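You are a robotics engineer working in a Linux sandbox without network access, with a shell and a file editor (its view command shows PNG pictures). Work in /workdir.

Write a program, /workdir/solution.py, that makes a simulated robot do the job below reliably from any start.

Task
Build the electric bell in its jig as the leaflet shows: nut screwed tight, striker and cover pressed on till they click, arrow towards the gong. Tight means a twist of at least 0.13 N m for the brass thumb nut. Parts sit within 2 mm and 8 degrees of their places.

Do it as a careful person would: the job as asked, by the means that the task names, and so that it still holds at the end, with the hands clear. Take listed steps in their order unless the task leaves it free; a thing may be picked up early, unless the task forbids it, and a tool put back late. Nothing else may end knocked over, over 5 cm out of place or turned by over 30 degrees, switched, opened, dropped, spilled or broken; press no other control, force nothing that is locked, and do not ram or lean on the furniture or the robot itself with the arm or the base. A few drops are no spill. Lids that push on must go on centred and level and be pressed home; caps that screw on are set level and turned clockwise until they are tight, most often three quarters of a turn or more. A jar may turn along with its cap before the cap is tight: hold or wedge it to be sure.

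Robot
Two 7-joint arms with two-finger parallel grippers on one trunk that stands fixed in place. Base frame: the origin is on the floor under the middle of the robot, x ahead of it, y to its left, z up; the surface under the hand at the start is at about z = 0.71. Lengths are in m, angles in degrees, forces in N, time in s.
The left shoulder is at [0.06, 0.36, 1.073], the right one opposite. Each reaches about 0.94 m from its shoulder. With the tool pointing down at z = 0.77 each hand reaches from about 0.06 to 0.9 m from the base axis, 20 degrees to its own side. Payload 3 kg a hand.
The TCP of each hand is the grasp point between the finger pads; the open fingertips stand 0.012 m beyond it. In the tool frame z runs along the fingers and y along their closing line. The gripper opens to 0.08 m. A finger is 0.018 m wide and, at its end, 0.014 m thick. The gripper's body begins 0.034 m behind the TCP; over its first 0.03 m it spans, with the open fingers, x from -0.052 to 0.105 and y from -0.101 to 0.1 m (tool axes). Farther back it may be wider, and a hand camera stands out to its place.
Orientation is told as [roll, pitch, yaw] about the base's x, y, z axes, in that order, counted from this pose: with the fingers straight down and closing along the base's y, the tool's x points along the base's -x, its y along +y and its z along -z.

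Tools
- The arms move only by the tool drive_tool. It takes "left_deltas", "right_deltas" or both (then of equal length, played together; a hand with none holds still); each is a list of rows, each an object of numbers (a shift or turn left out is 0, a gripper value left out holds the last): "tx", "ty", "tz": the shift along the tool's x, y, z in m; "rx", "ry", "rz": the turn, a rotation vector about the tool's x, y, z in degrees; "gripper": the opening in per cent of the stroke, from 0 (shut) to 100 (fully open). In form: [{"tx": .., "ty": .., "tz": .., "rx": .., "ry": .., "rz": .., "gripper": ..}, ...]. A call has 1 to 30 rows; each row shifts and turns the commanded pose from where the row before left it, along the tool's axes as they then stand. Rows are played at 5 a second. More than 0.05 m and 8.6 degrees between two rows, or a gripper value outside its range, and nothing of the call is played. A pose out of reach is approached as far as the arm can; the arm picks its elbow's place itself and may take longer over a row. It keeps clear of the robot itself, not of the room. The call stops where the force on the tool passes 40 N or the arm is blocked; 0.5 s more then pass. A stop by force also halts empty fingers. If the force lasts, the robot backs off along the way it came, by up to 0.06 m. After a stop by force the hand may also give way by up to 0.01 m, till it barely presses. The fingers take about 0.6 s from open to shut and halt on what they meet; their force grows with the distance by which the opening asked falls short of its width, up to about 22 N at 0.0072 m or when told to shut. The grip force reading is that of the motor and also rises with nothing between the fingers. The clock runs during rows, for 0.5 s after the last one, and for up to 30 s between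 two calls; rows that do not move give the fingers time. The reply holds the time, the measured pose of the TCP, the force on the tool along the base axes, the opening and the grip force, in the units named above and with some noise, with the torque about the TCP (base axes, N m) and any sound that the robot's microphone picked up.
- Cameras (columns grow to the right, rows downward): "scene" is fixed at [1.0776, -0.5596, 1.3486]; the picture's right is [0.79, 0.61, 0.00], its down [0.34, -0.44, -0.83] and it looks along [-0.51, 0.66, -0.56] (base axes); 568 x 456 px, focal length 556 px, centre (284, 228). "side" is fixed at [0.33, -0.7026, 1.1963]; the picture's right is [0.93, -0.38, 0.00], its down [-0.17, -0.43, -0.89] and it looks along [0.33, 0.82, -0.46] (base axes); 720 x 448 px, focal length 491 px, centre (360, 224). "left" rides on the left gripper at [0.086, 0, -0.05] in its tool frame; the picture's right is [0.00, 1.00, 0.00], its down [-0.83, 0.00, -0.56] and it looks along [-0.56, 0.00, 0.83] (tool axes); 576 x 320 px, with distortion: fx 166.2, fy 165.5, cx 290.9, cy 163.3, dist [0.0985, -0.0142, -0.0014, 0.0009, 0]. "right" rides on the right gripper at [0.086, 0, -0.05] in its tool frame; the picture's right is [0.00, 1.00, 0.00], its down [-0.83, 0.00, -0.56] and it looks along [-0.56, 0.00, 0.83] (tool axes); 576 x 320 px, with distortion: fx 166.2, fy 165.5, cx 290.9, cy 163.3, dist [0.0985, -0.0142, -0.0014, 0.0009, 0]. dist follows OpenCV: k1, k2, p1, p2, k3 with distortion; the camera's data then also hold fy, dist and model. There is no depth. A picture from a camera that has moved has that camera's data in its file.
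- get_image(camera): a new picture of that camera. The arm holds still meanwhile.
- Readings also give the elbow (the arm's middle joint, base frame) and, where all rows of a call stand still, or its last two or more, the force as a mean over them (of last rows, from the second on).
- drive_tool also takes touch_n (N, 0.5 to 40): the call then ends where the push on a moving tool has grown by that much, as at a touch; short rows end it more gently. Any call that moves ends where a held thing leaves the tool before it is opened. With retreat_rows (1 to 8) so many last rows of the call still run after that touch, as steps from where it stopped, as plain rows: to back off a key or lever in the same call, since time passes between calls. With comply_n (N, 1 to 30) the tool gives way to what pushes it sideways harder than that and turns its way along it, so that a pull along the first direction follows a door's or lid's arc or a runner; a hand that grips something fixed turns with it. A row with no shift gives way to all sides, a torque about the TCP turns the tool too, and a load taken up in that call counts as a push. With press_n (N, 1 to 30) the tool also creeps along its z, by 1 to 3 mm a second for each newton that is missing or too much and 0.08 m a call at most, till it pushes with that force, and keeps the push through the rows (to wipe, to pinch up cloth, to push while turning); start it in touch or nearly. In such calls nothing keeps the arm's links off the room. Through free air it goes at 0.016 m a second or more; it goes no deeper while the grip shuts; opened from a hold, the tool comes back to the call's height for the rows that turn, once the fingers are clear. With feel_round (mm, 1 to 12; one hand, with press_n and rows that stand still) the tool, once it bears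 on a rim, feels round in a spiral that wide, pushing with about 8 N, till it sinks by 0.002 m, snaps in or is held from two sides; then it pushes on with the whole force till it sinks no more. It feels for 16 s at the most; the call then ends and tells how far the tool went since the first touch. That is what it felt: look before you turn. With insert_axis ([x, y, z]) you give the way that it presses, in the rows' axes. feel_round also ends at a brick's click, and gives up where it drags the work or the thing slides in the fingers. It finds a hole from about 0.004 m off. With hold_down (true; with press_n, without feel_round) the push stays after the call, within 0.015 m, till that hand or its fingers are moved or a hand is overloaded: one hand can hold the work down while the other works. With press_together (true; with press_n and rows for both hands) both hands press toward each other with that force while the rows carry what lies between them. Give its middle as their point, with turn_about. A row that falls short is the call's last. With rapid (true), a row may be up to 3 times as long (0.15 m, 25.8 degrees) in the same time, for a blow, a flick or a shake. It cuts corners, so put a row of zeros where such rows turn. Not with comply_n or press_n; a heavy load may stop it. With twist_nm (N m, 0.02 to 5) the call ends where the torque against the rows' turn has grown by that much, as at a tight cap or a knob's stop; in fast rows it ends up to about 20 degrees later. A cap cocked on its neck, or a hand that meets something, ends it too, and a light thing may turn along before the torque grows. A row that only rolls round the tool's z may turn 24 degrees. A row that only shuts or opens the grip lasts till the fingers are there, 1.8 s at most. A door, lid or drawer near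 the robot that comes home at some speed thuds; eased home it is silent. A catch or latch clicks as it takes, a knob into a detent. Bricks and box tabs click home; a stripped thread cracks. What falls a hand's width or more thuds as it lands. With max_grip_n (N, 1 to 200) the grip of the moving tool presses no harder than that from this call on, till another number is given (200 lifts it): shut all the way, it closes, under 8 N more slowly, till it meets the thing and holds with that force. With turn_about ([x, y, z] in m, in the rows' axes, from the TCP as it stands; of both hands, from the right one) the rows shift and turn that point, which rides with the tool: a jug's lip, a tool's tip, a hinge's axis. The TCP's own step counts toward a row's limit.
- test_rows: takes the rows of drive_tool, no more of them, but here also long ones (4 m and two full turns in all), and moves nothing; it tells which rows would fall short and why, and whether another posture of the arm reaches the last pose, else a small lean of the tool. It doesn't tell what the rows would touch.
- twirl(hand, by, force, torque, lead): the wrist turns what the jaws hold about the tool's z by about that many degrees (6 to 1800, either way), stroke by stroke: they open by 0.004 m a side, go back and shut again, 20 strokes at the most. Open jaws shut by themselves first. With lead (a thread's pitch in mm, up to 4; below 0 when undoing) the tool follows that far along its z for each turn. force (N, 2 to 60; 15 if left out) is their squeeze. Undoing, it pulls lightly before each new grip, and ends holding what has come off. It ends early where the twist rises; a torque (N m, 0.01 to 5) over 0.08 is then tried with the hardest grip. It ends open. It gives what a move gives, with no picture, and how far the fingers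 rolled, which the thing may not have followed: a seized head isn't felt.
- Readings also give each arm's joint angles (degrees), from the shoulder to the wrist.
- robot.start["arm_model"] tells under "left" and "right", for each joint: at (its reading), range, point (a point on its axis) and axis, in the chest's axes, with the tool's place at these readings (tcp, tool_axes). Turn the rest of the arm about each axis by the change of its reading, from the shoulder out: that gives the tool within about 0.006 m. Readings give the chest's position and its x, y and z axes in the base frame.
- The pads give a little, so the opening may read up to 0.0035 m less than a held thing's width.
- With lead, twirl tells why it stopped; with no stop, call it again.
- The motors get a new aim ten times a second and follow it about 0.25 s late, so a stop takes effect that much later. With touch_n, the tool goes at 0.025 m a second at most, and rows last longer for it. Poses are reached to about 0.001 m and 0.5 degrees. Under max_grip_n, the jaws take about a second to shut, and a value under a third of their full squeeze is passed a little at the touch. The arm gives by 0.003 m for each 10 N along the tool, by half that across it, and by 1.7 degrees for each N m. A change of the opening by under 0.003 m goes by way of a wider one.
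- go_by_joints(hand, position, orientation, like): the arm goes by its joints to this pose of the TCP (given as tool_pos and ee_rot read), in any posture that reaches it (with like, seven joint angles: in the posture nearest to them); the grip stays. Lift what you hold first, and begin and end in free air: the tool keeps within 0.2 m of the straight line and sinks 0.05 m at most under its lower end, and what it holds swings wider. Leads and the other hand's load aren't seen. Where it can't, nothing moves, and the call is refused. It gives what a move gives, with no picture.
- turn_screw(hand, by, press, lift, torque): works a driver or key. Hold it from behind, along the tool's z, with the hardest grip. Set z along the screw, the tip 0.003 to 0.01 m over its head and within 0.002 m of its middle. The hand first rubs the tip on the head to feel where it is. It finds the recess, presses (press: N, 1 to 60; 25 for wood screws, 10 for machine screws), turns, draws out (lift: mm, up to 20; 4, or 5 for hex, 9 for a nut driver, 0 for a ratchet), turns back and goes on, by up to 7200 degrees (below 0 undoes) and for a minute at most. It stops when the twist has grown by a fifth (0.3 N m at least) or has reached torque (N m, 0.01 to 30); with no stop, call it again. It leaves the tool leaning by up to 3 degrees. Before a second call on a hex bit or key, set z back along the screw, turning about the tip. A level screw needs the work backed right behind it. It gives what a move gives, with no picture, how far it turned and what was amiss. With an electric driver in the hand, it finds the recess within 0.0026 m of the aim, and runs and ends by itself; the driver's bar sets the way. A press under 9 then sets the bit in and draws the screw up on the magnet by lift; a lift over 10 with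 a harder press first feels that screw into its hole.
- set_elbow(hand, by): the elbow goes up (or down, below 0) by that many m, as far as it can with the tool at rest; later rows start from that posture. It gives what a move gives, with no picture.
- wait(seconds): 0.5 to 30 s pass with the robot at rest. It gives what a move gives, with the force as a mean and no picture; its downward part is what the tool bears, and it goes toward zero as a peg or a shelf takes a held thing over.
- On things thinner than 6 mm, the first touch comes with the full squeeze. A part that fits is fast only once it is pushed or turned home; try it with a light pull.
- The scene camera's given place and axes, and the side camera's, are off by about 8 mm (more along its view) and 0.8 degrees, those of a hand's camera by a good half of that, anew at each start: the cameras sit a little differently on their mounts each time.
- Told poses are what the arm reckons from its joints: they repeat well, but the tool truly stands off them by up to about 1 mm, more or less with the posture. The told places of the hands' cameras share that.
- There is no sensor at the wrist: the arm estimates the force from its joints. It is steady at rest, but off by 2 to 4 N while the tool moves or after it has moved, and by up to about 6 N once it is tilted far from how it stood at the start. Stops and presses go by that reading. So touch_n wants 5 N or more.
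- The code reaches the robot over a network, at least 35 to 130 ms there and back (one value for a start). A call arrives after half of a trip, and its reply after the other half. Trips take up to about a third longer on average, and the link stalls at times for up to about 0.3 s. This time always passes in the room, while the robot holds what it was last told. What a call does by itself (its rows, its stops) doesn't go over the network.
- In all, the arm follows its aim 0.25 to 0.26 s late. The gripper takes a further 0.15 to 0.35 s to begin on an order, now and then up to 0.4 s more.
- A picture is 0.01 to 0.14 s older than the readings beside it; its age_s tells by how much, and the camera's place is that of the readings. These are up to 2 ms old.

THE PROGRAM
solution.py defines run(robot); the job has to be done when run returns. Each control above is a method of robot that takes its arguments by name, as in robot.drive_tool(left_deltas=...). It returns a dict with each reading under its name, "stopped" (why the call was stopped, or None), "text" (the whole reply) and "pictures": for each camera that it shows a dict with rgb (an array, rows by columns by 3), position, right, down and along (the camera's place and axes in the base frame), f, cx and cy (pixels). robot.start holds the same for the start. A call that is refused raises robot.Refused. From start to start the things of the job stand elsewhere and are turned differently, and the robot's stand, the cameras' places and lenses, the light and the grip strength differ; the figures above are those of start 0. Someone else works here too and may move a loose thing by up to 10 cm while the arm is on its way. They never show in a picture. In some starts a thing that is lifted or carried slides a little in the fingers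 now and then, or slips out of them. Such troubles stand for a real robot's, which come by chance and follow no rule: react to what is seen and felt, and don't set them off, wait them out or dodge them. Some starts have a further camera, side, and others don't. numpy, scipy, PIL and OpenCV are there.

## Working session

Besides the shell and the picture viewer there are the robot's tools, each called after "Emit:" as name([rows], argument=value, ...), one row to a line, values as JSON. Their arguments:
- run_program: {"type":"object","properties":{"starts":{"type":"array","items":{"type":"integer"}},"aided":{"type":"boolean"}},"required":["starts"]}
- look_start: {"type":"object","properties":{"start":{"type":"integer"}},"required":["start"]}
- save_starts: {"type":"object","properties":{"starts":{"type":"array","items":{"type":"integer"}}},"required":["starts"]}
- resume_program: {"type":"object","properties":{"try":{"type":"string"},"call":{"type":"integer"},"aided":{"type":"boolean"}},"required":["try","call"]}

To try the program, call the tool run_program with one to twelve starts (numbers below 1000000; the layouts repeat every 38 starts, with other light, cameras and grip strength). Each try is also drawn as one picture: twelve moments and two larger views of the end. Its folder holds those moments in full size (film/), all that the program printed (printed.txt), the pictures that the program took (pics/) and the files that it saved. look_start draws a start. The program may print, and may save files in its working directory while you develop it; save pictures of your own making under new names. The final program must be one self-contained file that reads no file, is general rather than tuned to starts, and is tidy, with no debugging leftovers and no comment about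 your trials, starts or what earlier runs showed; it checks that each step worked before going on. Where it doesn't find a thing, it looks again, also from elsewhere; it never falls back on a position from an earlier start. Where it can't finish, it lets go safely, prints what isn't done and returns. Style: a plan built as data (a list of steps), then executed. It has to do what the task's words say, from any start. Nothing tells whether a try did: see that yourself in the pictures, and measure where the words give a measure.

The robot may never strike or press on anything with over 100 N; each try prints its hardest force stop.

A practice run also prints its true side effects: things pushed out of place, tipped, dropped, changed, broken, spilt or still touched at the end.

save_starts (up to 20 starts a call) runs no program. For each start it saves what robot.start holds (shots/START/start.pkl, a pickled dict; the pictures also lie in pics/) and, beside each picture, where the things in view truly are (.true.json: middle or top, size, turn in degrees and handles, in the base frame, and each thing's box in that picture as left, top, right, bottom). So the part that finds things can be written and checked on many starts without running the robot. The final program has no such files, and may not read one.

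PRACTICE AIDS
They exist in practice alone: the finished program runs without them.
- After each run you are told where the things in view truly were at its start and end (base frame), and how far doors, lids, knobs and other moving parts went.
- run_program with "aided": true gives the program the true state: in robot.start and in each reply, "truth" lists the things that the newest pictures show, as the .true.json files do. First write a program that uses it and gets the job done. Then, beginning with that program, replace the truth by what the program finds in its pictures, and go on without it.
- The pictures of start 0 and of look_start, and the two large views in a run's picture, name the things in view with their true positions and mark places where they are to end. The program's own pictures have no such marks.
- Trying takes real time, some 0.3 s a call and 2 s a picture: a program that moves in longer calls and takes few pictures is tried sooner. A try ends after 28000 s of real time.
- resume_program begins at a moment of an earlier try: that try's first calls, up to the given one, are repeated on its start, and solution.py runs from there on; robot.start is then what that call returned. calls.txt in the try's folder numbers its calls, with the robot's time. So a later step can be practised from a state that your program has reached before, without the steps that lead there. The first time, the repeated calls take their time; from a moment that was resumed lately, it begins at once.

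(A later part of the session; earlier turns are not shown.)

```bash
cd /workdir; cat src/f_hand.py
```

```text
# ---------------------------------------------------------------- one hand

ROW = 'tx', 'ty', 'tz', 'rx', 'ry', 'rz'
FOREARM = (310, 0), (230, 0), (160, 40), (80, 68), (0, 78), (0, 0)       # balls that fill it: how far back and aside
CRUISE = 85                                            # the tool's least height on longer ways
READY = pose((600, 0, 1100)) @ DOWN                    # high over the bench, in the robot's frame
GIVE = 0.3                                             # how far the arm gives for each newton


class Setback(Exception):
    """Something did not go as planned; the step starts over."""


def partway(a, b, shares):
    step = np.r_[b[:3, 3] - a[:3, 3], rotvec(b @ inv(a))]
    return [nudged(a, step * share, a[:3, 3]) for share in shares]


def between(a, b, millimetres, degrees):
    """Poses on the straight way from a to b, b included."""
    distance, turn = apart(a, b)
    count = max(1, int(np.ceil(max(distance / millimetres, turn / degrees))))
    return partway(a, b, np.arange(1, count + 1) / count)


def backed(tool, distance):
    return tool @ pose((0, 0, -distance))


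def raised(p, distance):
    return shifted(p, (0, 0, distance))


class Hand:
    """One arm with its gripper and camera. Poses are in the jig's frame, as this arm reckons it."""

    def __init__(self, robot, side):
        self.robot, self.side = robot, side
        self.chain = Chain(robot.start, side)
        self.reading = robot.start
        self.aim = tool_pose(robot.start, side)
        self.mount = inv(self.aim) @ camera_pose(robot.start['pictures'][side])
        self.jig = np.eye(4)
        self.thing = self.held = None                     # what it carries, and that thing's pose in the tool's frame
        self.clicks = 0

    @property
    def tool(self):
        return inv(self.jig) @ tool_pose(self.reading, self.side)

    @property
    def goal(self):
        return inv(self.jig) @ self.aim

    @property
    def opening(self):
        return 1000 * self.reading[self.side + '_gripper_width']

    @property
    def joints(self):
        return np.array(self.reading[self.side + '_joint angles'])

    @property
    def load(self):
        return None if self.thing is None else carry(self.held, self.thing.kind.feet)

    def note(self, reading):
        """Take in the reply to a move."""
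        self.reading, self.aim = reading, tool_pose(reading, self.side)
        self.clicks += any(line.startswith('heard') and ('snap' in line or 'click' in line) for line in reading['text'].splitlines())

    def drive(self, poses, opening=None, **options):
        """Play one row for each pose. Gives the reason for a stop, if there was one."""
        for first in range(0, len(poses), 30):
            aims = [self.aim] + [self.jig @ target for target in poses[first:first + 30]]
            steps = [inv(a) @ b for a, b in zip(aims, aims[1:])]
            rows = [dict(zip(ROW, np.r_[step[:3, 3] / 1000, rotvec(step)].round(7).tolist())) for step in steps]
            if opening is not None:
                rows[0]['gripper'] = float(np.clip(opening / 0.8, 0, 100))
            self.note(self.robot.drive_tool(**{self.side + '_deltas': rows}, **options))
            if self.reading['stopped']:
                return self.reading['stopped']
            if 'press_n' not in options and max(apart(self.aim, aims[-1])) < 6:
                self.aim, = partway(aims[-1], self.aim, [0.35])           # the arm's steady error is learnt bit by bit
        return None

    def move(self, target, pace=40, **options):
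        """Go straight to a pose, by so many millimetres a row."""
        stop = self.drive(between(self.goal, target, pace, 8), **options)
        if stop:
            raise Setback(stop)

    def ease(self, target, pace, force=7):
        """Go gently towards a pose, till something is in the way. Gives the distance that is left."""
        way = unit((target - self.goal)[:3, 3])
        for push in (force, force + 2):
            stop = self.drive(between(self.goal, target, pace, 4), touch_n=push)
            left = (target - self.tool)[:3, 3] @ way
            if not stop or left < 1.5:
                break
        return left

    def press(self, force, **options):
        """Push straight down with some force, then take the push off again."""
        down = -self.tool[2, :3]
        self.drive([self.goal] * 6, press_n=force, insert_axis=down.round(4).tolist(), **options)
        tool, push = self.tool, max(self.reading[self.side + '_wrist_force'][2], 0)
        self.aim = raised(self.aim, -GIVE * push)
        self.drive([tool])

    def grip(self, opening):
        self.drive([self.goal], opening)

    def back_off(self, distance):
        self.drive(between(self.goal, backed(self.goal, distance), 8, 8))

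    def swing_to(self, place):
        """Go by the joints to a high pose in the robot's frame, and into the posture that the plans reckon with."""
        like = self.chain.solve(place[None])[0][0]
        turn = Rotation.from_matrix((place @ DOWN)[:3, :3]).as_euler('xyz', degrees=True)
        try:
            self.note(self.robot.go_by_joints(hand=self.side, position=(place[:3, 3] / 1000).tolist(),
                                              orientation=turn.tolist(), like=like.tolist()))
        except self.robot.Refused:
            log('  swing refused')  #dev
            self.move(inv(self.jig) @ place, 45)

    def roll_room(self):
        """How far the wrist can still roll about the tool's z, forwards and backwards."""
        rooms = self.chain.high[6] - self.joints[6], self.joints[6] - self.chain.low[6]
        return rooms if self.chain.sense > 0 else rooms[::-1]

    def look(self):
        self.reading = self.robot.wait(seconds=0.5)
        picture = self.robot.get_image(camera=self.side)['pictures'][self.side]
        view = View(picture, tool_pose(self.reading, self.side), self.opening)
        view.put(self.tool, self.mount)
        return view

    def postures(self, tools, clutter, seeds=None):
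        """Postures for tool poses, and their room to the joint limits; below 0 where the arm can't be."""
        joints, room = self.chain.solve(self.jig @ tools, seeds)
        _, points, axes = self.chain.forward(joints)
        axes = axes * self.chain.sense
        balls = [points[:, 4] - back * axes[:, 4] + aside * axes[:, 5] for back, aside in FOREARM]
        balls += [points[:, 6] - back * axes[:, 6] for back in (90, 130)]
        return joints, np.where(clutter.ball_room(carry(inv(self.jig), np.stack(balls, 1)), 52) > 6, room, -1)

    def above(self, low, level, clutter, opening):
        """A pose at some level with a clear straight way from a lower one, or None; it slants away from the leaflet if need be."""
        for aside in (0, 30, 80):
            high = shifted(low, (aside, 0, level - low[2, 3]))
            rooms = clutter.hand_room(np.array([low, *between(low, high, 10, 4)]), opening, 2, self.load)
            if rooms.min() > min(rooms[0] - 1, 0):
                return high
        return None

    def rise(self, distance, clutter):
        """Go up a little, or else backwards."""
        high = self.above(self.goal, self.goal[2, 3] + distance, clutter, self.opening)
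        self.move(backed(self.goal, distance) if high is None else high, 8)

    def route(self, target, clutter, opening):
        """A clear way to a pose: straight if that is free, else by way of a greater height."""
        start = self.goal
        low, high = sorted((start[2, 3], target[2, 3]))
        if clutter.hand_room(target[None], opening, 1, self.load)[0] < 0:
            return None
        for lift in (None, 0, 30, 70, 130, 200, 300):
            ends = [start, target]
            if lift is None and norm((start - target)[:2, 3]) > 70 and low < CRUISE:
                continue
            if lift is not None:
                ends = [self.above(end, min(max(high, max(low, CRUISE) + lift), 400), clutter, opening) for end in ends]
                if any(end is None for end in ends):
                    continue
            joints, room = self.postures(np.array(ends), clutter)
            joints[0] = self.chain.solve(self.jig @ ends[0][None], wrist=self.joints[6])[0][0]
            count = int(max(apart(*ends)[0] / 30, np.abs(joints[1] - joints[0]).max() / 6)) + 1
            share = np.linspace(0, 1, count + 1)[1:, None]
            seeds = joints[0] + (joints[1] - joints[0]) * share
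            across = inv(self.jig) @ self.chain.forward(seeds)[0]
            across[:, :3, 3] = ends[0][:3, 3] + (ends[1] - ends[0])[:3, 3] * share
            across[-1] = ends[1]
            if room[1] < 0 or self.postures(across, clutter, seeds)[1].min() < 0:
                continue
            fine = np.array([p for a, b in zip([ends[0], *across], across) for p in between(a, b, 10, 4)])
            if clutter.hand_room(fine, opening, 8, self.load).min() > 6:
                corners = [start, ends[0], *across, target]
                return [p for a, b in zip(corners, corners[1:]) if max(apart(a, b)) > 0.01 for p in between(a, b, 45, 8.4)] or [target]
        return None

    def travel(self, target, clutter, opening=None):
        """Go to a pose by a clear way, first undoing an upper arm that has twisted far round."""
        if abs(self.joints[2]) > 80:
            log('  twisted', self.joints)  #dev
            self.follow(inv(self.jig) @ READY, clutter)
            self.swing_to(READY)
        self.follow(target, clutter, opening)

    def follow(self, target, clutter, opening=None):
        """Go to a pose by a clear way, and feel for obstacles on its last, low part."""
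        way = self.route(target, clutter, self.opening if opening is None else opening)
        if way is None:
            if self.goal[2, 3] < 2 * CRUISE:
                self.rise(30, clutter)
            raise Setback('no clear way for the %s hand' % self.side)
        high = max([k + 1 for k, p in enumerate(way) if p[2, 3] > CRUISE - 1], default=0)
        stop = self.drive(way[:high], opening) or self.drive(way[high:], opening, touch_n=12)
        if not stop and max(apart(self.tool, target)) > 2.5:
            stop = self.drive(between(self.goal, target, 20, 8), touch_n=12)
        if stop or max(apart(self.tool, target)) > 5:
            raise Setback(stop or 'the %s hand fell short' % self.side)

    def facing(self, spot, heading, lean, distance):
        """The tool pose that has the camera look at a spot, heading that way and leaning that far from straight down."""
        camera = spin(heading - 90) @ pose(turn=(180 + lean, 0, 0)) @ spin(180)
        return backed(pose(spot) @ camera, distance) @ inv(self.mount)
```

```bash
cd /workdir; cat src/g_find.py
```

```text
# ---------------------------------------------------------------- finding parts by their colours and outlines

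# Colours are taken against the board's: lightness, warmth (red over blue) and tint (green over both), as logarithms.
# Each row: lightness and its spread, warmth and its spread, tint, its growth with warmth and its spread.
COLOURS = {'board': (0, 0.16, 0, 0.02, 0, 0, 0.01), 'wood': (-0.33, 0.22, 0.52, 0.045, 0.03, 0, 0.015),
           'black': (-0.65, 0.4, 0.18, 0.04, -0.01, 0, 0.015), 'white': (0, 0.42, 0.21, 0.05, 0.01, 0, 0.015),
           'label': (0, 0.4, 0.21, 0.05, 0, 0, 0.015), 'print': (0.25, 0.25, 0.22, 0.07, 0, -0.3, 0.02),
           'tape': (0.05, 0.3, 0.3, 0.05, 0.04, 0, 0.015), 'bore': (-0.85, 0.45, 0.28, 0.06, 0.02, 0, 0.02),
           'steel': (-0.25, 0.4, 0.22, 0.08, 0.01, 0, 0.02), 'iron': (-0.8, 0.28, 0.1, 0.1, -0.01, 0, 0.02),
           'chrome': (0, 0.3, 0.16, 0.05, -0.02, 0, 0.02), 'mirror': (-0.53, 0.25, 0.19, 0.2, -0.01, 0, 0.025),
           'flange': (-1.05, 0.5, 0.12, 0.14, -0.02, 0, 0.03), 'hole': (-1.8, 0.65, 0.25, 0.3, 0.02, 0.2, 0.05),
           'copper': (-1.45, 0.42, 1.3, 0.5, -0.01, 0.13, 0.06), 'brass': (-0.55, 0.42, 0.9, 0.26, 0.2, 0.27, 0.03),
           'red': (-0.78, 0.36, 1.2, 0.25, -0.45, -0.38, 0.045), 'slot': (-2, 0.6, 1, 0.5, -0.35, -0.42, 0.08),
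           'plate': (0, 0.45, 0.23, 0.06, 0.01, 0, 0.015), 'grey': (-0.4, 0.6, 0.22, 0.14, 0, 0, 0.025), 'any': (-0.7, 0.8, 0.5, 0.5, 0, 0, 0.14)}
LAYERS = [m for m in COLOURS if m not in ('board', 'wood', 'black', 'plate', 'grey', 'any')] + ['around']
SLANTS = 8                                             # directions of edges that are told apart
DIRECTIONS = sphere(220).astype(np.float32)


def likelihood(colours, row):
    light, light_spread, warm, warm_spread, tint, growth, tint_spread = row
    warmer = colours[1] - warm
    far = 1 + (((colours[0] - light) / light_spread) ** 2 + (warmer / warm_spread) ** 2
               + ((colours[2] - tint - growth * warmer) / tint_spread) ** 2) / 5
    return 1 / (np.square(far * far) * (light_spread * warm_spread * tint_spread))


class Clues:
    """For each pixel of a view, how much it speaks for each material and each slant of edge, against what is known."""

    def __init__(self, view, solids):
        self.view, self.rows = view, int(view.size[1])
        self.known = []
        self.depth = np.full(view.size.prod(), np.inf, np.float32)
        self.owner = np.full(view.size.prod(), -1, np.int16)
        self.add([s.moved(view.tool) for s in view.hand] + BENCH + BOARD + FITTINGS + BASE + FURNITURE + solids)

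    def add(self, solids):
        rays = self.view.rays()
        for solid in solids:
            reach = solid.reach(self.view.eye, rays)
            self.owner[reach < self.depth] = len(self.known)
            self.depth = np.minimum(self.depth, reach)
            self.known.append(solid.material)
        self.weigh()

    def weigh(self):
        owner = self.owner.reshape(self.rows, -1)
        border = cv2.morphologyEx(owner, cv2.MORPH_GRADIENT, np.ones((3, 3))) > 0
        border = cv2.dilate(border.astype(np.uint8), cv2.getStructuringElement(cv2.MORPH_CROSS, (3, 3))).ravel() > 0
        names = list(COLOURS)
        behind = np.array([names.index(m if m in names else 'any') for m in self.known + ['any']])[self.owner]
        board, wood = (behind == 0) & ~border, (behind == 1) & ~border
        logs = np.log(cv2.GaussianBlur(self.view.rgb.astype(np.float32), (0, 0), 0.6) + 8).reshape(-1, 3)
        colours = np.float32([[1 / 3] * 3, [1, 0, -1], [-0.5, 1, -0.5]]) @ logs.T
        middles = [np.median(colours[:, part & (self.depth < 450)][:, ::5], 1) if (part & (self.depth < 450)).sum() > 1500 else None
                   for part in (board, wood)]
        table = dict(COLOURS)
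        if middles[0] is None:
            middles[0] = (np.median(colours, 1) if middles[1] is None else middles[1]) - np.float32((-0.33, 0.52, 0.03))
        colours -= middles[0][:, None]
        if middles[1] is not None:
            light, warm, tint = (middles[1] - middles[0]).tolist()
            table['wood'] = (light, 0.22, warm, 0.04, tint, 0, 0.013)
        usual = np.zeros(len(behind), np.float32)
        for number in np.unique(behind):
            here = behind == number
            usual[here] = likelihood(colours[:, here], table[names[number]])
        odd = (likelihood(colours, COLOURS['grey']) + likelihood(colours, COLOURS['any'])) / 2
        each = [likelihood(colours, COLOURS[m]) for m in LAYERS[:-1]]
        rare = 0.05 * odd + 0.15 * np.mean(each, 0)
        usual = np.where(behind == names.index('any'), 6 * odd, np.where(border, usual / 2 + 2 * odd, usual)) + rare
        plain = board | wood
        floor = np.where(plain, -2.5, -1).astype(np.float32)
        layers = [np.clip(np.log(one / usual + 1e-6), floor, 4) for one in each]
        layers.append(np.where(plain, np.clip(np.log(1.15 - rare / usual), -2, 0.1), 0))
        shade = cv2.GaussianBlur(self.view.rgb, (0, 0), 2).reshape(-1, 3).mean(1, np.float32)
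        across, down = (s.reshape(-1, 3).astype(np.float32) / FINE * (170 / (shade + 50))[:, None] for s in self.view.slopes)
        xx, xy, yy = ((a * b) @ np.float32([1 / 3] * 3) for a, b in ((across, across), (across, down), (down, down)))
        slopes = [np.sqrt(np.maximum(xx * np.sin(t) ** 2 - 2 * xy * np.sin(t) * np.cos(t) + yy * np.cos(t) ** 2, 0))
                  for t in np.arange(SLANTS, dtype=np.float32) * np.float32(np.pi / SLANTS)]
        top = np.where(plain, 1, np.where(border, 0.3, 0.7)).astype(np.float32)
        for k in range(SLANTS):
            clear = np.maximum(slopes[k] - slopes[k - SLANTS // 2] - 0.7, 0)
            layers.append(5 * (np.minimum(clear / (clear + 4), top) - 0.3))
        self.maps = np.array([(25 * layer).astype(np.int8) for layer in layers])
        self.limit = np.where(behind < 2, 9999, np.minimum(self.depth + 6, 9999)).astype(np.int16)
        frame = np.ones((self.rows, len(behind) // self.rows), bool)
        frame[1:-1, 1:-1] = False
        self.limit[frame.ravel()] = -9999

    def read(self, local, layers):
        """The clues under points in the camera's frame (poses x 3 x points), and which of the points show."""
        x, y = self.view.pixels(local[:, 0], local[:, 1], local[:, 2])
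        columns = len(self.limit) // self.rows
        cells = np.clip(y + 0.5, 0, self.rows - 1).astype(np.int32) * columns + np.clip(x + 0.5, 0, columns - 1).astype(np.int32)
        shown = (norm(local.transpose(0, 2, 1)) < self.limit[cells]) & (local[:, 2] > 15)
        return self.maps[layers, cells] * shown, shown


class Kind(Shape):
    """A kind of part. 'ups' are the directions in it that point up as it lies; 'twins' map it on to itself;
    'least' is the poorest match that still counts as finding it."""

    def __init__(self, name, solids, key, ups, twins=(), turned=False, least=0.2):
        super().__init__(solids)
        self.name, self.key, self.twins, self.turned, self.least = name, key, np.array([np.eye(4), *twins]), turned, least
        self.rests = np.array([swing(unit(up), EZ) @ pose(-self.middle) for up in ups])
        self.tilts = np.array([angle(up, EZ) for up in ups])
        bulk = [s for s in solids if -s.gap(s.middle) > 0.1]
        self.outside = outer_points(bulk, 4)
        self.outside = self.outside[np.unique(np.rint(self.outside / 2.5), axis=0, return_index=True)[1]]
        self.feet = self.outside[np.random.default_rng(0).permutation(len(self.outside))[:260]]
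        self.marks = self.middle + 0.7 * self.radius * np.vstack([np.eye(3), -np.eye(3)])
        if turned:
            self.marks[:, :2] = 0
        surface = skin(solids, self.radius / 22)
        keys = surface[0][np.isin(surface[2], key)] - self.middle
        keys = np.vstack([carry(spin(a), keys) for a in range(0, 360, 10)])
        self.footprint = cv2.GaussianBlur(np.histogram2d(*keys[:, :2].T, 35, [(-52.5, 52.5)] * 2)[0], (0, 0), 1)
        looks = [self.look(self.middle + 200 * direction, *surface) for direction in DIRECTIONS]
        self.spots, self.lines = (np.array(part, np.float32) for part in zip(*looks))

    def look(self, eye, points, normals, materials):
        """Weighted samples of what shows from an eye: spots with their layers, and bits of edge with their directions."""
        chance, sight = np.random.default_rng(0), unit(eye - self.middle)
        areas = np.maximum((unit(eye - points) * normals).sum(1), 0) * (self.radius / 22) ** 2
        areas *= np.where(np.isin(materials, ['hole', 'bore', 'label', 'print']), 2.5, 1)
        areas[areas > 0] *= ~hidden(self.solids, points[areas > 0], eye)
        ids, _ = self.edges(eye)
        across = np.cross(self.steps[ids], sight)
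        lengths = norm(across)
        around = np.vstack([self.points[ids] + 2.5 * side * unit(across) for side in (1, -1)])
        free = ~hidden(self.solids, eye + 2 * (around - eye), eye)
        layers = np.r_[[LAYERS.index(m) for m in materials], np.full(len(around), len(LAYERS) - 1)]
        areas = np.r_[areas, 2.5 * np.tile(lengths, 2) * free]
        odds = areas / np.sqrt(np.bincount(layers, areas)[layers] + 1)
        samples = []
        for rows, sizes, odds in ((np.c_[np.vstack([points, around]), layers], areas, odds),
                                  (np.c_[self.points[ids], unit(self.steps[ids])], 6 * lengths, lengths)):
            marks = (np.arange(200) * 0.618034 + chance.random()) % 1
            picks = np.searchsorted(np.cumsum(odds) / odds.sum(), marks)
            samples.append(np.c_[rows[picks], sizes[picks] / odds[picks] * odds.sum()].T)
        return samples

    def rate(self, poses, clues, count=200):
        """How much the pictures speak for each pose, and the same for each unit of the part that shows."""
        total, seen = np.zeros(len(poses)), np.zeros(len(poses))
        for clue in clues:
            frames = (clue.view.back @ poses).astype(np.float32)
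            turn, shift = frames[:, :3, :3], frames[:, :3, 3:]
            middles = turn @ self.middle.astype(np.float32) + shift[:, :, 0]
            which = ((-middles[:, None] @ turn)[:, 0] @ DIRECTIONS.T).argmax(1)
            spots, lines = self.spots[which, :, :count], self.lines[which, :, :count]
            local, along = turn @ lines[:, :3] + shift, turn @ lines[:, 3:6]
            slant = np.arctan2(along[:, 1] * local[:, 2] - along[:, 2] * local[:, 1], along[:, 0] * local[:, 2] - along[:, 2] * local[:, 0])
            slants = len(LAYERS) + np.rint(slant * (SLANTS / np.pi)).astype(np.int32) % SLANTS
            nearness = (200 / np.maximum(norm(middles), 130)) ** 2 / count
            for places, layers, weights in ((turn @ spots[:, :3] + shift, spots[:, 3].astype(np.int32), spots[:, 4]), (local, slants, lines[:, 6])):
                values, shown = clue.read(places, layers)
                total += nearness * (values * weights).sum(1) / 25
                seen += nearness * (shown * weights).sum(1)
        return total, seen

    def gone(self, at, clues):
        """Whether the pictures show mostly bare bench where a part should be."""
        points, bare, seen = carry(at, self.feet), 0, 0
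        for clue in clues:
            values, shown = clue.read(carry(clue.view.back, points).T[None], LAYERS.index('around'))
            bare, seen = bare + (values > 0).mean(), seen + (values != 0).mean()
        return seen > 0.4 and bare > 0.7 * seen

    def differ(self, poses, other):
        """How far a part is from lying as at another pose, for each pose."""
        others = carry(other @ self.twins, self.marks)
        return norm(carry(poses, self.marks)[:, None] - others).max(2).min(1)

    def clearance(self, poses, heights):
        feet = (carry(some, self.feet) for some in np.array_split(poses, 1 + len(poses) // 300))
        return np.concatenate([(some[..., 2] - height(heights, some)).min(1) for some in feet])


def likely_places(kind, clues, heights, count):
    """Spots on the bench where the pictures show most of a part's key materials."""
    x, y = np.mgrid[-330:400:3., -140:248:3.]
    points, total = np.stack([x, y, 0 * x], -1), 0
    for lift in (5, 12, 0.7 * kind.radius):
        points[..., 2] = cv2.GaussianBlur(np.minimum(height(heights, points), 20), (0, 0), 2) + lift
        votes, seen = 0, 0.5
        for clue in clues:
            local = carry(clue.view.back, points).transpose(0, 2, 1)
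            values, shown = zip(*(clue.read(local, LAYERS.index(m)) for m in kind.key))
            nearness = np.minimum(1, 250 / norm(points - clue.view.eye)) ** 2
            votes, seen = votes + nearness * np.max(values, 0), seen + nearness * shown[0]
        total = np.maximum(total, cv2.filter2D(np.maximum(votes / seen - 10, 0), -1, kind.footprint, borderType=cv2.BORDER_CONSTANT))
    places = []
    for _ in range(count):
        best = np.unravel_index(total.argmax(), total.shape)
        places.append(points[best])
        total[norm(points[..., :2] - points[best][:2]) < max(18, 0.7 * kind.radius)] = -1
    return places


def find_leaflet(views):
    shape, doubt = Shape(LEAFLET, 4), (10, 10, 0.2, 0.05, 0.05, 3)
    tries = [refine(shape, pose((x, y, BENCH_Z)), views, (10, 7, 5, 3, 2), doubt) for x in (-495, -485, -475) for y in (-15, 5)]
    return max(tries, key=lambda found: found[1])


def distinct(kind, poses, scores, gap, count):
    """Numbers of the best poses that differ from each other."""
    order, kept = np.argsort(-scores)[:40 * count], []
    while len(order) and len(kept) < count:
        kept.append(order[0])
        order = order[kind.differ(poses[order], poses[order[0]]) > gap]
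    return kept


def judge(kind, poses, clues, heights, count=200):
    """Scores of poses: what the pictures say, less a fine for floating or sinking."""
    scores = []
    for some in np.array_split(poses, 1 + len(poses) * count // 30000):
        total, seen = kind.rate(some, clues, count)
        scores.append(total - seen * np.minimum(0.1 * np.maximum(np.abs(kind.clearance(some, heights)) - 0.7, 0), 1))
    return np.concatenate(scores)


def polish(kind, at, clues, heights, others):
    """Fit a pose to the edges, and lay it flat if the pictures allow that."""
    views = [clue.view for clue in clues]
    fitted = refine(kind, at, views, (2.5, 2, 1.5), (2,) * 3 + (8,) * 3, others)[0]
    poses, bonus = [at, fitted], [0.94, 1]
    tilt, about = angle(fitted[:3, 2], EZ), carry(fitted, kind.middle)
    off = min(kind.tilts - tilt, key=abs)
    if abs(off) < 9:
        flat = nudged(fitted, np.r_[0, 0, 0, off * unit(np.cross(EZ, fitted[:3, 2]))], about)
        flat = shifted(flat, (0, 0, -kind.clearance(flat[None], heights)[0]))
        sway = 0.05 if abs(tilt + off - 90) > 45 else 1
        poses.append(refine(kind, flat, views, (2, 1.5, 1.5), (3, 3, 0.15, sway, sway, 10), others)[0])
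        bonus.append(1.05)
    scores = judge(kind, np.array(poses), clues, heights) * bonus
    return scores.max(), poses[scores.argmax()]


def search(kind, clues, heights, others, places, spread):
    """The score and the pose, near some places, that suit the pictures best."""
    chance = np.random.default_rng(len(places))

    def settle(poses, share):
        poses[:, 2, 3] -= share * kind.clearance(poses, heights)
        return poses

    count = 900 * len(places) + 2500
    spots = np.array(places)[np.arange(count) % len(places)] + chance.normal(0, spread, (count, 3))
    tilts = chance.normal(0, 18, (count, 3)) * (1, 1, 0) * (chance.random((count, 1)) < 0.5)
    rests = kind.rests[np.where(chance.random(count) < 0.3, 0, chance.integers(len(kind.rests), size=count))]
    poses = settle(stack(spots, tilts) @ stack(0 * spots, chance.uniform(0, 360, (count, 1)) * EZ) @ rests, 1)
    scores = judge(kind, poses, clues, heights, 32)
    for keep, brood, step, points in ((160, 8, 4, 32), (100, 10, 3, 40), (60, 14, 2.2, 48), (40, 20, 1.6, 64),
                                      (24, 24, 1.2, 80), (16, 30, 0.9, 100), (12, 30, 0.7, 200)):
        parents = np.repeat(poses[distinct(kind, poses, scores, 0.25 * kind.radius, keep)], brood, 0)
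        count, about = len(parents), carry(parents, kind.middle[None])[:, 0]
        steps = chance.normal(0, step * (kind.radius / 20) ** 0.5, (count, 6)) * (chance.random((count, 6)) < 0.6)
        steps[::brood] = 0
        poses = stack(about + steps[:, :3], steps[:, 3:] * 80 / kind.radius) @ stack(-about, 0 * about) @ parents
        poses = settle(poses, (chance.random(count) < 0.6) & (np.arange(count) % brood > 0))
        scores = judge(kind, poses, clues, heights, points)
    best = poses[distinct(kind, poses, scores, 0.25 * kind.radius, 5)]
    best = [*best, *(best[0] @ pose(kind.middle, turn) @ pose(-kind.middle) for turn in ((180, 0, 0), (0, 0, 90), (0, 0, 180)))]
    return max((polish(kind, at, clues, heights, others) for at in best), key=lambda found: found[0])


KINDS = {kind.name: kind for kind in (
    Kind('cover', COVER, ['red'], [EZ, EX, -EX, EY, -EY, -EZ]),
    Kind('tape', TAPE, ['tape'], [EZ], turned=True, least=0.05),
    Kind('striker', STRIKER, ['steel', 'brass'], [(-0.15, 0, 1), -EZ, (0.1, 1, 0), (0.1, -1, 0)]),
    Kind('gong', GONG, ['chrome'], [EZ], turned=True),
    Kind('coil', COIL, ['copper', 'flange'], [EZ, -EZ, EX, EY, EX + EY, EX - EY], [spin(180)]),
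    Kind('nut', NUT, ['brass'], [EZ, -EZ, EX], turned=True),
    Kind('spacer', SPACER, ['white'], [EZ, EX], [pose((0, 0, 18), (180, 0, 0))], turned=True),
    Kind('yoke', YOKE, ['steel', 'iron'], [EZ, (1, 0, -0.12), -EZ], [spin(180)]))}
```

```bash
cd /workdir; cat src/h_grip.py
```

```text
# ---------------------------------------------------------------- ways to take hold of a part

ALL_ROUND = range(0, 360, 15)
BOTH_WAYS = 0, 180


def endways(z):
    return pose((0, 0, z), np.c_[EY, EZ, EX])


# Faces that the pads can pinch: a frame in the part, turns of the closing line from that frame's y, half the faces'
# width, their lower and upper end, and whether the part can be built in when held there.
PINCHES = {'yoke': [(pose(), BOTH_WAYS, 3.5, 9, 27, True), (pose(), BOTH_WAYS, 5.8, 0, 7.8, False),
                    (pose(), (90, 270), 22, 0, 7.8, False), (endways(3.9), BOTH_WAYS, 9, -5.8, 5.8, False)],
           'coil': [(pose(), ALL_ROUND, 2, 0, 19, True), (endways(9.5), BOTH_WAYS, 8, -8, 8, False)],
           'spacer': [(pose(), ALL_ROUND, 0, 0, 18, True), (endways(9), BOTH_WAYS, 6, -6, 6, False)],
           'gong': [(pose(), ALL_ROUND, 0, 0, 9, True)],
           'nut': [(pose(), ALL_ROUND, 0, 0, 11.3, True), (endways(6.9), BOTH_WAYS, 5, -5, 5, False)],
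           'striker': [(pose(), BOTH_WAYS, 5.9, 0, 11.6, True), (pose(), (90, 270), 15, 4.2, 11.6, True),
                       (pose((25, 0, 0)), BOTH_WAYS, 9, 2, 3.4, False)],
           'cover': [(pose(), (0, 90, 180, 270), 12, 0, 47, True)]}
GRIP = np.dtype([('pose', float, (4, 4)), ('stand', float, (4, 4)), ('width', float), ('gap', float), ('cost', float),
                 ('turn', int), ('lean', int), ('aside', float), ('pinch', int), ('final', bool)])


def seen_from(poses, points, axis):
    """One coordinate of some points in each of many frames."""
    return np.float32(poses[:, :3, axis]) @ np.float32(points.T) - np.float32((poses[:, :3, axis] * poses[:, :3, 3]).sum(1))[:, None]


@lru_cache
def pad_places(half, low, high):
    """Tool poses, for a closing line along y, whose pads cover enough of a face; with leans, side shifts and costs."""
    face = np.array([(x, 0, z) for x in np.linspace(-half, half, 1 + int(half)) for z in np.arange(low + 0.5, high, 1 + (high > 40))])
    wide = 6 if half < 14 else 15
    leans, asides, depths = np.mgrid[-180:180:5, -wide:wide + 1:3, -8:(high - low) / 2 + 10:1.0].reshape(3, -1)
    poses = stack(np.tile((0, 0, (low + high) / 2), (len(leans), 1)), leans[:, None] * EY) @ DOWN
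    poses = poses @ stack(-np.c_[asides, 0 * asides, depths], np.zeros((len(leans), 3)))
    x, z = (seen_from(poses, face, k) for k in (0, 2))
    under = (np.abs(x) < 8.7) & (z > -6) & (z < TIP)
    cover = np.hypot(*((np.where(under, k, -99).max(1) - np.where(under, k, 99).min(1)).clip(0) for k in (x, z)))
    sunk = np.where(under, TIP - z, 0).max(1)
    costs = 0.35 * np.maximum(12 - cover, 0) + 0.35 * np.maximum(9 - sunk, 0) + 0.12 * np.abs(asides) + 0.03 * np.abs(depths - 3)
    good = (cover > 3.5) & (sunk > 3.5)
    return poses[good], leans[good], asides[good], costs[good]


def grips_on(kind, at, clutter):
    """The grips on a lying part that leave the fingertips and the corners of the hand room."""
    found = []
    for number, (frame, turns, half, low, high, final) in enumerate(PINCHES[kind.name]):
        poses, leans, asides, costs = pad_places(half, low, high)
        band = carry(inv(frame), kind.outside)
        band = band[(band[:, 2] > low - 0.1) & (band[:, 2] < high + 0.1)]
        for turn in turns:
            across = carry(spin(-turn), band)
            width = 2 * across[np.abs(across[:, 0]) < 9, 1].max()
            grips = np.zeros(len(poses), GRIP)
            grips['pose'], grips['lean'], grips['aside'] = frame @ spin(turn) @ poses, leans, asides
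            grips['width'], grips['turn'], grips['pinch'], grips['final'], grips['cost'] = width, turn, number, final, costs
            rise = at[2, :3] @ grips['pose'][:, :3, :3]
            grips = grips[(rise[:, 2] < -0.45) & (np.abs(rise[:, 1]) < 0.7)]
            side, out, ahead = (seen_from(grips['pose'], kind.feet, k) for k in range(3))
            grips = grips[~((abs(side) < 10.5) & (ahead < TIP + 1) & (abs(out) > width / 2 + 1.5) | (ahead < -30)).any(1)]
            grips = grips[clutter.room(carry(at @ grips['pose'], PALM_CORNERS), 7) > 1.3]
            extra = np.full(len(grips), np.inf)
            for gap, margin, fine in ((5, 1, 2.5), (8, 2, 0.8), (14, 3, 0)):
                room = np.min([clutter.finger_room(at @ grips['pose'], min(width + g, 80), margin, TIP_POINTS) for g in (0, gap)], 0)
                cost = np.where(room > 0.8, fine + 0.4 * np.maximum(2.5 - room, 0), np.inf)
                grips['gap'][cost < extra] = min(gap, 80 - width)
                extra = np.minimum(cost, extra)
            grips['cost'] += extra
            found.append(grips[np.isfinite(extra)])
    grips = np.concatenate(found)
    for tool in clutter.shunned:
        changes = inv(tool) @ at @ grips['pose']
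        grips['cost'] += 2.5 * ((norm(changes[:, :3, 3]) < 15) & (changes[:, 1, 1] > 0.9) & (changes[:, 2, 2] > 0.98))
    return grips


def shortlist(at, grips, clutter, count=60):
    """The cheapest grip from each direction, if the whole hand has room for it; so many at most."""
    grips = grips[np.argsort(grips['cost'])[:np.isfinite(grips['cost']).sum()]]
    grips = grips[np.sort(np.unique(grips[['turn', 'lean', 'pinch']], return_index=True)[1])]
    kept = grips[:0]
    for first in range(0, len(grips), count):
        some = grips[first:first + count]
        rooms = [clutter.hand_room(backed(at @ some['pose'], back), some['width'] + some['gap'], 1) for back in (0, 15, 30, APPROACH)]
        kept = np.concatenate([kept, some[np.min(rooms, 0) > 0.3]])
        if len(kept) >= count:
            break
    return kept


APPROACH = 45                                          # the hand comes at a part from this far back


def strain(hand, tools, clutter):
    """A cost for tool poses that grows near the arm's limits and is infinite beyond them."""
    room = hand.postures(tools, clutter)[1]
    return np.where(room > 4, np.maximum(25 - room, 0) / 10, np.inf)


def reach_cost(hand, tools, clutter):
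    return np.maximum(strain(hand, tools, clutter), strain(hand, backed(tools, APPROACH), clutter))


def building_grip(step, kind, at, hands, clutter):
    """The best (cost, hand, grip, seat) for taking a part and building it in at one go, or None."""
    grips = grips_on(kind, at, clutter)
    grips = grips[(np.abs(grips['lean']) <= step.lean) & grips['final'] & ((grips['aside'] == 0) | (step.lean > 0))]
    best = None
    for facing in step.facings:
        seats = pose(step.seat) @ stack(np.zeros((len(grips), 3)), (facing - grips['turn'])[:, None] * EZ)
        fits = kind.turned | ((facing - grips['turn']) % (360 // len(kind.twins)) == 0)
        some = grips[fits]
        tools = raised(seats[fits], step.short) @ some['pose']
        room = np.min([clutter.finger_room(tools, np.minimum(some['width'] + g, 80), 2, TIP_POINTS) for g in (0, 6)], 0)
        some['cost'] += np.where(room > 1, 0.08 * np.abs(some['lean']) + 0.1 * np.abs(some['aside']), np.inf)
        some = shortlist(at, some, clutter)
        if not len(some):
            continue
        seats = pose(step.seat) @ stack(np.zeros((len(some), 3)), (facing - some['turn'])[:, None] * EZ)
        tools = raised(seats, step.short) @ some['pose']
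        free = clutter.hand_room(tools, np.minimum(some['width'] + 6, 80), 1) > 0.3
        for hand, extra in hands:
            costs = np.where(free, some['cost'], np.inf) + extra + 0.4 * step.facings.index(facing)
            costs += reach_cost(hand, at @ some['pose'], clutter) + reach_cost(hand, tools, clutter)
            k = costs.argmin()
            if costs[k] < (best[0] if best else np.inf):
                best = costs[k], hand, some[k], seats[k]
    return best


# ---------------------------------------------------------------- putting a part down where it can be taken better

RIGHTS_ITSELF = {'yoke': 17, 'coil': 26, 'spacer': 22, 'nut': 28, 'gong': 25, 'striker': 12, 'cover': 20}   # from such a tilt


def grounded(kind, turns):
    """Poses with the given turns that stand a part on the floor z = 0, its middle over the origin."""
    stands = turns.copy()
    stands[:, :3, 3] = -turns[:, :3, :3] @ kind.middle
    stands[:, 2, 3] = -(np.float32(turns[:, 2, :3]) @ np.float32(kind.feet.T)).min(1)
    return stands


def standing(kind, grips, up, slack):
    """Poses that stand a part with some direction up, but for a tilt that spares the hand; and whether the hand has room."""
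    along = (swing(up, EZ) @ grips['pose'])[:, :3, 2]
    tilts = unit(np.cross(along, -EZ)) * np.minimum(slack, angle(along, -EZ))[:, None]
    stands = grounded(kind, stack(0 * tilts, tilts) @ swing(up, EZ))
    rise = (stands @ grips['pose'])[:, 2]
    rise[:, 1] = -np.abs(rise[:, 1])
    fingers = (rise[:, :3] @ FINGER_CORNERS.T).min(1) + rise[:, 1] * (grips['width'] / 2 + 4) + rise[:, 3]
    return stands, (fingers > 1.5) & ((rise[:, :3] @ PALM_CORNERS.T).min(1) + rise[:, 3] > 5)


def free_spots(kind, near, clutter, avoid=()):
    """Level spots with room all round for a part, and far from some places; each with a cost."""
    spots = np.mgrid[-220:320:10., -70:220:10., :1].reshape(3, -1).T
    spots[:, 2] = height(clutter.heights, spots).round()
    room = np.zeros(len(spots))
    for level in (0, BENCH_Z):
        flat = (np.abs(clutter.heights - level) < 0.5).astype(np.uint8)
        room = np.maximum(room, height(cv2.distanceTransform(flat, cv2.DIST_L2, 5), spots))
    costs = np.maximum(kind.radius + 35 - room, 0) / 8 + norm(spots - near) / 400 + norm(spots) / 400 - spots[:, 2] / 30
    costs += sum(np.maximum(170 - norm(spots - place), 0) / 15 for place in avoid)
    costs[room < kind.radius + 4] = np.inf
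    found = []
    while len(found) < 6 and np.isfinite(costs.min()):
        found.append((costs.min(), spots[costs.argmin()]))
        costs[norm(spots - found[-1][1]) < 45] = np.inf
    return found


def placings(hand, stand, grip, opening, spots, clutter):
    """The (cost, pose) of each way to set a held part down at one of some spots; a lying part best has its top to the robot."""
    if not spots:
        return []
    costs = np.repeat([cost for cost, _ in spots], 12)
    places = np.array([pose(spot) @ spin(turn) @ stand for _, spot in spots for turn in range(0, 360, 30)])
    free = np.min([clutter.hand_room(backed(places @ grip, back), opening, 3) for back in (0, 20, APPROACH)], 0) > 0.5
    costs = np.where(free, costs + (1 + places[:, 1, 2]) / 2 + reach_cost(hand, places @ grip, clutter), np.inf)
    return [(costs[k], places[k]) for k in np.argsort(costs) if np.isfinite(costs[k])]


def setting_moves(kind, at, ups, tilt, hands, spots, clutter):
    """The (cost, hand, grip, place) of ways to set a part down with one of some directions up, best first."""
    grips, moves = grips_on(kind, at, clutter), []
    fines = np.full(len(grips), np.inf)
    for up in ups:
        for share in (1, 0.7, 0.4, 0):
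            stands, fits = standing(kind, grips, up, share * tilt)
            fits &= 2.5 * share ** 2 < fines
            grips['stand'][fits], fines[fits] = stands[fits], 2.5 * share ** 2
    grips['cost'] += fines + 0.01 * angle((at @ grips['pose'])[:, :3, 2], -EZ)
    grips = shortlist(at, grips, clutter)
    for hand, extra in hands if len(grips) else ():
        costs = grips['cost'] + extra + reach_cost(hand, at @ grips['pose'], clutter)
        for k in np.argsort(costs)[:min(5, np.isfinite(costs).sum())]:
            ways = placings(hand, grips[k]['stand'], grips[k]['pose'], min(grips[k]['width'] + 10, 80), spots, clutter)
            moves += [(costs[k] + cost, hand, grips[k], place) for cost, place in ways]
    return sorted(moves, key=lambda move: move[0])


def clearing_move(kind, at, hands, clutter, suits=lambda rest: True, avoid=()):
    """The best (cost, hand, grip, place) for moving a part into the open, or None.

    If it can be, the part is stood upright in a pose that suits. Else it goes, on its side if it is upside down,
    to where it can be stood up."""
    middle = carry(at, kind.middle)
    spots = free_spots(kind, middle, clutter, avoid)
    rests = [up @ twin[:3, :3].T for up in kind.rests[:, 2, :3] for twin in kind.twins]
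    ups = [carry(spin(turn), up) for up in rests for turn in (range(0, 360, 15) if kind.turned else [0])]

    def lying_up(p):
        return max(ups, key=lambda up: up @ p[2, :3])

    def standing_moves(start):
        return setting_moves(kind, start, rests[:len(kind.twins)], RIGHTS_ITSELF[kind.name], hands, spots, clutter)

    moves, test, tried = standing_moves(at), suits, []
    if not moves:
        test, others = standing_moves, [spot for spot in spots if norm(spot[1] - middle) > 35]
        if at[2, 2] < -0.5:
            moves = setting_moves(kind, at, [up for up in ups if abs(up[2]) < 0.5], 12, hands, others, clutter)
        moves = moves or setting_moves(kind, at, [lying_up(at)], 8, hands, others, clutter)
    for move in moves:
        spot, turn = carry(move[3], kind.middle), swing(move[3][:3, :3] @ lying_up(move[3]), EZ) @ move[3]
        rest = shifted(grounded(kind, turn[None])[0], (*spot[:2], height(clutter.heights, spot)))
        if len(tried) < 15 and all(max(apart(rest, other)) > 40 for other in tried):
            if test(max(rest @ kind.twins, key=lambda at: round(at[2, 2], 3))):
                return move
            tried.append(rest)
    return moves[0] if moves else None


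def pushing_move(kind, at, hands, clutter):
    """The best (cost, hand, first pose, last pose) for pushing a part into the open with shut fingers, or None."""
    feet, middle = carry(at, kind.feet), carry(at, kind.middle)
    floor = feet[:, 2].min()
    turns = np.array([spin(heading) @ pose(turn=(side, lean, 0)) @ DOWN
                      for heading in range(0, 360, 15) for lean in (-45, -30, -15, 0, 15, 28) for side in (-20, 0, 20)])
    tips = carry(turns, np.vstack([TIP_POINTS, TIP_POINTS * (1, -1, 1)]))
    tall = cv2.distanceTransform((clutter.heights < 60).astype(np.uint8), cv2.DIST_L2, 5)
    steep = cv2.distanceTransform((clutter.heights < floor + 4).astype(np.uint8), cv2.DIST_L2, 5)
    moves = []
    for heading in range(0, 360, 15):
        way, across = spin(heading)[:3, :2].T
        for length in (25, 45, 70):
            end = middle + length * way
            swept = np.vstack([feet + k * way for k in range(3, length + 1, 6)])
            if (height(clutter.heights, swept) > swept[:, 2] + 2).mean() > 0.002 or end[1] < -80:
                break
            gain = sum(min(height(far, end), most) - min(height(far, middle), most) for far, most in ((tall, 150), (steep, 50)))
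            for aside in (-8, 0, 8):
                ahead = feet[np.abs((feet - middle) @ across - aside) < 20]
                tools = turns.copy()
                tools[:, :3, 3] = (((ahead @ way).min() - 3 - (tips @ way).max(1))[:, None] * way + (middle @ across + aside) * across
                                   + (floor + 2.5 - tips[..., 2].min(1))[:, None] * EZ - TIP * (turns[:, :3, 2] @ across)[:, None] * across)
                tools = tools[(clutter.room(carry(tools, PALM_CORNERS), 7) > 1.3) & (clutter.finger_room(tools, 0, 2, TIP_POINTS) > 1)]
                costs = angle(tools[:, :3, 2], -EZ) / 40 + np.abs(tools[:, 2, 1]) * 2 + 2 * np.maximum(-tools[:, :3, 2] @ way, 0)
                moves += [(cost + abs(aside) / 8 - gain / 15, tool, (length + 3) * way) for cost, tool in zip(costs, tools) if gain > 10]
    moves.sort(key=lambda move: move[0])
    for first in range(0, len(moves), 200):
        costs, tools, ways = (np.array(part) for part in zip(*moves[first:first + 200]))
        backs = backed(tools, APPROACH)
        for share in (0, 0.3, 0.6, 1):
            for some in (tools, (tools + backs) / 2, backs):
                ok = np.flatnonzero(np.isfinite(costs))
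                costs[ok[clutter.hand_room(stack(share * ways[ok], 0 * ways[ok]) @ some[ok], 0, 1) < 0.3]] = np.inf
        ok = np.isfinite(costs)
        if ok.any():
            tools, ends = tools[ok], stack(ways[ok], 0 * ways[ok]) @ tools[ok]
            totals = [costs[ok] + extra + reach_cost(hand, tools, clutter) + reach_cost(hand, ends, clutter) for hand, extra in hands]
            which, k = np.unravel_index(np.argmin(totals), np.shape(totals))
            if np.isfinite(totals[which][k]):
                return totals[which][k], hands[which][0], tools[k], ends[k]
    return None
```

```bash
cd /workdir; cat src/i_bench.py
```

```text
# ---------------------------------------------------------------- the bench: what lies where, and the hands that look at it

PARK = {'left': pose((250, 620, 1100), (0, 0, 40)) @ DOWN, 'right': pose((300, -620, 1100), (0, 0, -40)) @ DOWN}
OUTLOOKS = [pose((x, y, 1100)) @ DOWN for x, y in ((500, -50), (620, -200), (400, -200), (600, 50))]
# Each hand's round of views: the spot looked at, the heading, the lean and the distance.
TOUR = {'right': [((0, 0, 0), 180, 34, 170), ((0, 0, 0), 90, 25, 230), ((70, 120, 0), 90, 10, 210),
                  ((200, 10, 0), 90, 10, 220), ((200, 0, 0), 0, 25, 200)],
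        'left': [((0, 0, 0), 0, 34, 170), ((0, 0, 0), 90, 25, 230), ((-70, 120, 0), 90, 10, 210),
                 ((-120, -20, 0), 90, 10, 220), ((-180, 0, 0), 180, 28, 220)]}
UNSEEN = [box('any', (-300, 350), (-150, 200), (0, 50))]               # where a thing that isn't found may be
JIG = Shape(LANDMARKS.solids[:4] + BASE[1:6], 1.5)


class Thing:
    """A loose thing: where it was last, and which hand's close views that rests on."""

    def __init__(self, name):
        self.kind = KINDS[name]
        self.at, self.found, self.witness, self.views = None, False, None, []
        self.seated = self.fast = self.built = False
        self.moves = self.presses = 0

    def put(self, at, found=True):
        self.at, self.found, self.witness, self.views = at, found, None, []

    @property
    def middle(self):
        return carry(self.at, self.kind.middle)

    @property
    def solids(self):
        return [s.moved(self.at) for s in self.kind.solids] if self.found else []


class Bench:
    def __init__(self, robot):
        self.robot = robot
        self.hands = [Hand(robot, side) for side in ('right', 'left')]
        self.active = None
        self.things = [Thing(name) for name in ('cover', 'tape', 'striker', 'gong', 'coil', 'coil', 'nut', 'spacer', 'yoke')]
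        self.leaflet = [Solid(s.material, np.vstack([carry(pose((-472, y, BENCH_Z)), s.corners) for y in (-25, 15)])) for s in LEAFLET]
        self.shunned = []
        self.chance = np.random.default_rng(0)

    @property
    def loose(self):
        return [thing for thing in self.things if thing.kind.name in PINCHES and not (thing.seated or thing is self.active.thing)]

    def solids(self, *without):
        return [s for thing in self.things if thing not in without for s in thing.solids]

    def clutter(self, *without, wary=False):
        unseen = UNSEEN if wary and not all(thing.found for thing in self.loose) else []
        return Clutter(self.leaflet[:1] + unseen + self.solids(*without), self.leaflet[1:], self.shunned)

    def clues(self, views, *without):
        solids = self.leaflet + self.solids(*without)
        return [Clues(view, solids) for view in views]

    def park(self, hand):
        hand.follow(inv(hand.jig) @ READY, self.clutter())
        hand.swing_to(PARK[hand.side])

    def use(self, hand):
        """Make way for a hand by parking the other."""
        if self.active is not hand:
            self.park(self.active)
            self.active = hand
            hand.swing_to(READY)

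    def look_at(self, hand, spot, wishes, costs):
        """A view of a spot from the cheapest (heading, lean, distance) that the hand can get to, or None."""
        self.use(hand)
        clutter = self.clutter(wary=True)
        tools = np.array([hand.facing(spot, *wish) for wish in wishes])
        joints, room = hand.postures(tools, clutter)
        costs = costs + np.abs(joints - hand.joints).max(1) / 150 + np.maximum(25 - room, 0) / 15
        costs[(room < 6) | (clutter.hand_room(tools, 80, 8) < 7)] = np.inf
        for k in np.argsort(costs)[:12]:
            if np.isfinite(costs[k]) and hand.route(tools[k], clutter, 80) is not None:
                hand.travel(tools[k], clutter, 80)
                return hand.look()
        return None

    def tour(self, hand, vary=0):
        """Views of one hand's half of the bench; with vary, from other places each time."""
        changes, views = np.mgrid[-40:41:20, -10:31:10, -30:31:30].reshape(3, -1).T, []
        for spot, *wish in TOUR[hand.side]:
            spot, wish = spot + vary * self.chance.uniform(-50, 50, 3) * (1, 1, 0), wish + vary * self.chance.uniform(-60, 60) * EX
            views.append(self.look_at(hand, spot, wish + changes, norm(changes / (20, 8, 30))))
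        return [view for view in views if view is not None]

    def inspect(self, thing, hand):
        """Close views of a thing from two sides; of a lying one, on to its ends."""
        wishes = np.array([(heading, lean, distance) for heading in range(0, 360, 20)
                           for lean, distance in ((34, 160), (20, 175), (48, 165), (30, 210), (56, 185))])
        spot, views = thing.middle, []
        eyes = np.array([(hand.facing(spot, *wish) @ hand.mount)[:3, 3] for wish in wishes])
        others, points = self.leaflet + BOARD + BASE + self.solids(thing), carry(thing.at, thing.kind.feet[:40])
        costs = np.abs(wishes[:, 1] - 34) / 30 + (wishes[:, 2] - 160) / 30 + [4 * hidden(others, points, eye).mean() for eye in eyes]
        if abs(thing.at[2, 2]) < 0.5:
            costs -= 3 * np.abs(unit(eyes - spot) @ thing.at[:3, 2])
        for _ in range(2):
            view = self.look_at(hand, spot, wishes, costs)
            if view is not None:
                views.append(view)
                costs = costs + np.maximum(50 - angle(eyes - spot, view.eye - spot), 0) / 10
        return views

    def start(self):
        """Find the jig, learn how each camera sits, and find everything."""
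        right, left = self.hands
        score, jig = max((find_jig(View(self.robot.start['pictures'][h.side], tool_pose(self.robot.start, h.side), 80))
                          for h in self.hands), key=lambda found: found[0])
        log('jig', score, jig[:3, 3])  #dev
        if self.active is None:
            left.swing_to(PARK['left'])
            self.active = right
        for outlook in OUTLOOKS:
            if score < 0.35:
                right.move(outlook, 45)
                score, jig = find_jig(right.look())
        if score < 0.35:
            raise Setback('the jig was not found')
        views, left.jig = [], jig
        for hand in self.hands:
            hand.jig = jig
            own = self.tour(hand)
            jig, mount, share = calibrate(own, jig, find_pads(own, hand.mount), (8, 6, 4, 3, 2, 1.5, 1.5))
            log('calibrated', hand.side, share)  #dev
            if share < 0.3:
                raise Setback('the jig does not show clearly')
            hand.jig, hand.mount, views = jig, mount, views + own
        at, share = find_leaflet(views)
        if share > 0.3:
            self.leaflet = [s.moved(at) for s in LEAFLET]
        self.find(self.things, views, self.things)

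    def find(self, things, views, wanted):
        """Look for things in some views, both where they were and anywhere else.

        One that is wanted counts as lost unless it shows fairly well; any other stays as it was unless it shows clearly."""
        known = [thing.found and thing not in wanted for thing in things]
        for thing in things:
            thing.found = False
        clues = self.clues(views)
        for thing, stays in zip(things, known):
            kind, solids = thing.kind, self.solids()
            heights = stamp(GROUND.copy(), self.leaflet[:1] + solids)
            starts = [(likely_places(kind, clues, heights, 4), 0.25 * kind.radius)] + ([] if thing.at is None else [([thing.middle], 3)])
            score, at = max((search(kind, clues, heights, self.leaflet + BOARD + PILLAR + solids, *start) for start in starts),
                            key=lambda found: found[0])
            seen = kind.rate(at[None], clues)[1][0]
            log('  find', kind.name, 'q%.2f seen %d' % (score / max(seen, 1), seen), carry(at, kind.middle).round(1), 'tilt %d' % angle(at[:3, 2], EZ), 'was', None if thing.at is None else thing.middle.round(1), stays)  #dev
            if score > (kind.least * seen + 300 if thing in wanted else 0.5 * seen + 800):
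                thing.put(max(at @ kind.twins, key=lambda at: round(at[2, 2], 3)))
            else:
                thing.found = stays
            for clue in clues if thing.found and thing is not things[-1] else ():
                clue.add(thing.solids)

    def review(self, views, *wanted):
        """Bring the places of the loose things up to date from some views."""
        others = [thing for thing in self.loose if thing not in wanted]
        clues, doubted = self.clues(views, *self.loose), []
        for thing in others:
            if thing.found and thing.kind.gone(thing.at, clues):
                log('  gone', thing.kind.name, thing.middle)  #dev
                thing.put(thing.at, False)
            total, seen = thing.kind.rate(thing.at[None], clues) if thing.found else (-np.inf, 0)
            if total < 0.1 * seen - 200:
                doubted.append(thing)
        del clues
        if wanted or doubted:
            self.find([thing for thing in self.things if thing in wanted or thing in doubted], views, wanted)

    def study(self, thing, hand):
        views = self.inspect(thing, hand)
        if views:
            self.review(views, thing)
        if thing.found:
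            thing.witness, thing.views = hand, views

    def nearest(self, thing):
        """The hands, the one on a thing's side first."""
        return sorted(self.hands, key=lambda hand: 0 if thing.at is None else -hand.chain.sense * thing.middle[0])

    def seek(self, thing):
        """Look for a lost thing: round where it was last, then all over the bench."""
        if thing.at is not None:
            self.study(thing, self.nearest(thing)[0])
        for hand in self.nearest(thing):
            if not thing.found:
                self.review(self.tour(hand, vary=1), thing)
        if not thing.found:
            raise Setback('the %s was not found' % thing.kind.name)

    def jig_shift(self, views):
        """Where the jig truly is in some close views."""
        return refine(JIG, np.eye(4), views, (3, 2, 1.5, 1.5), (1, 1, 1, 0.2, 0.2, 0.3), self.solids())[0]
```

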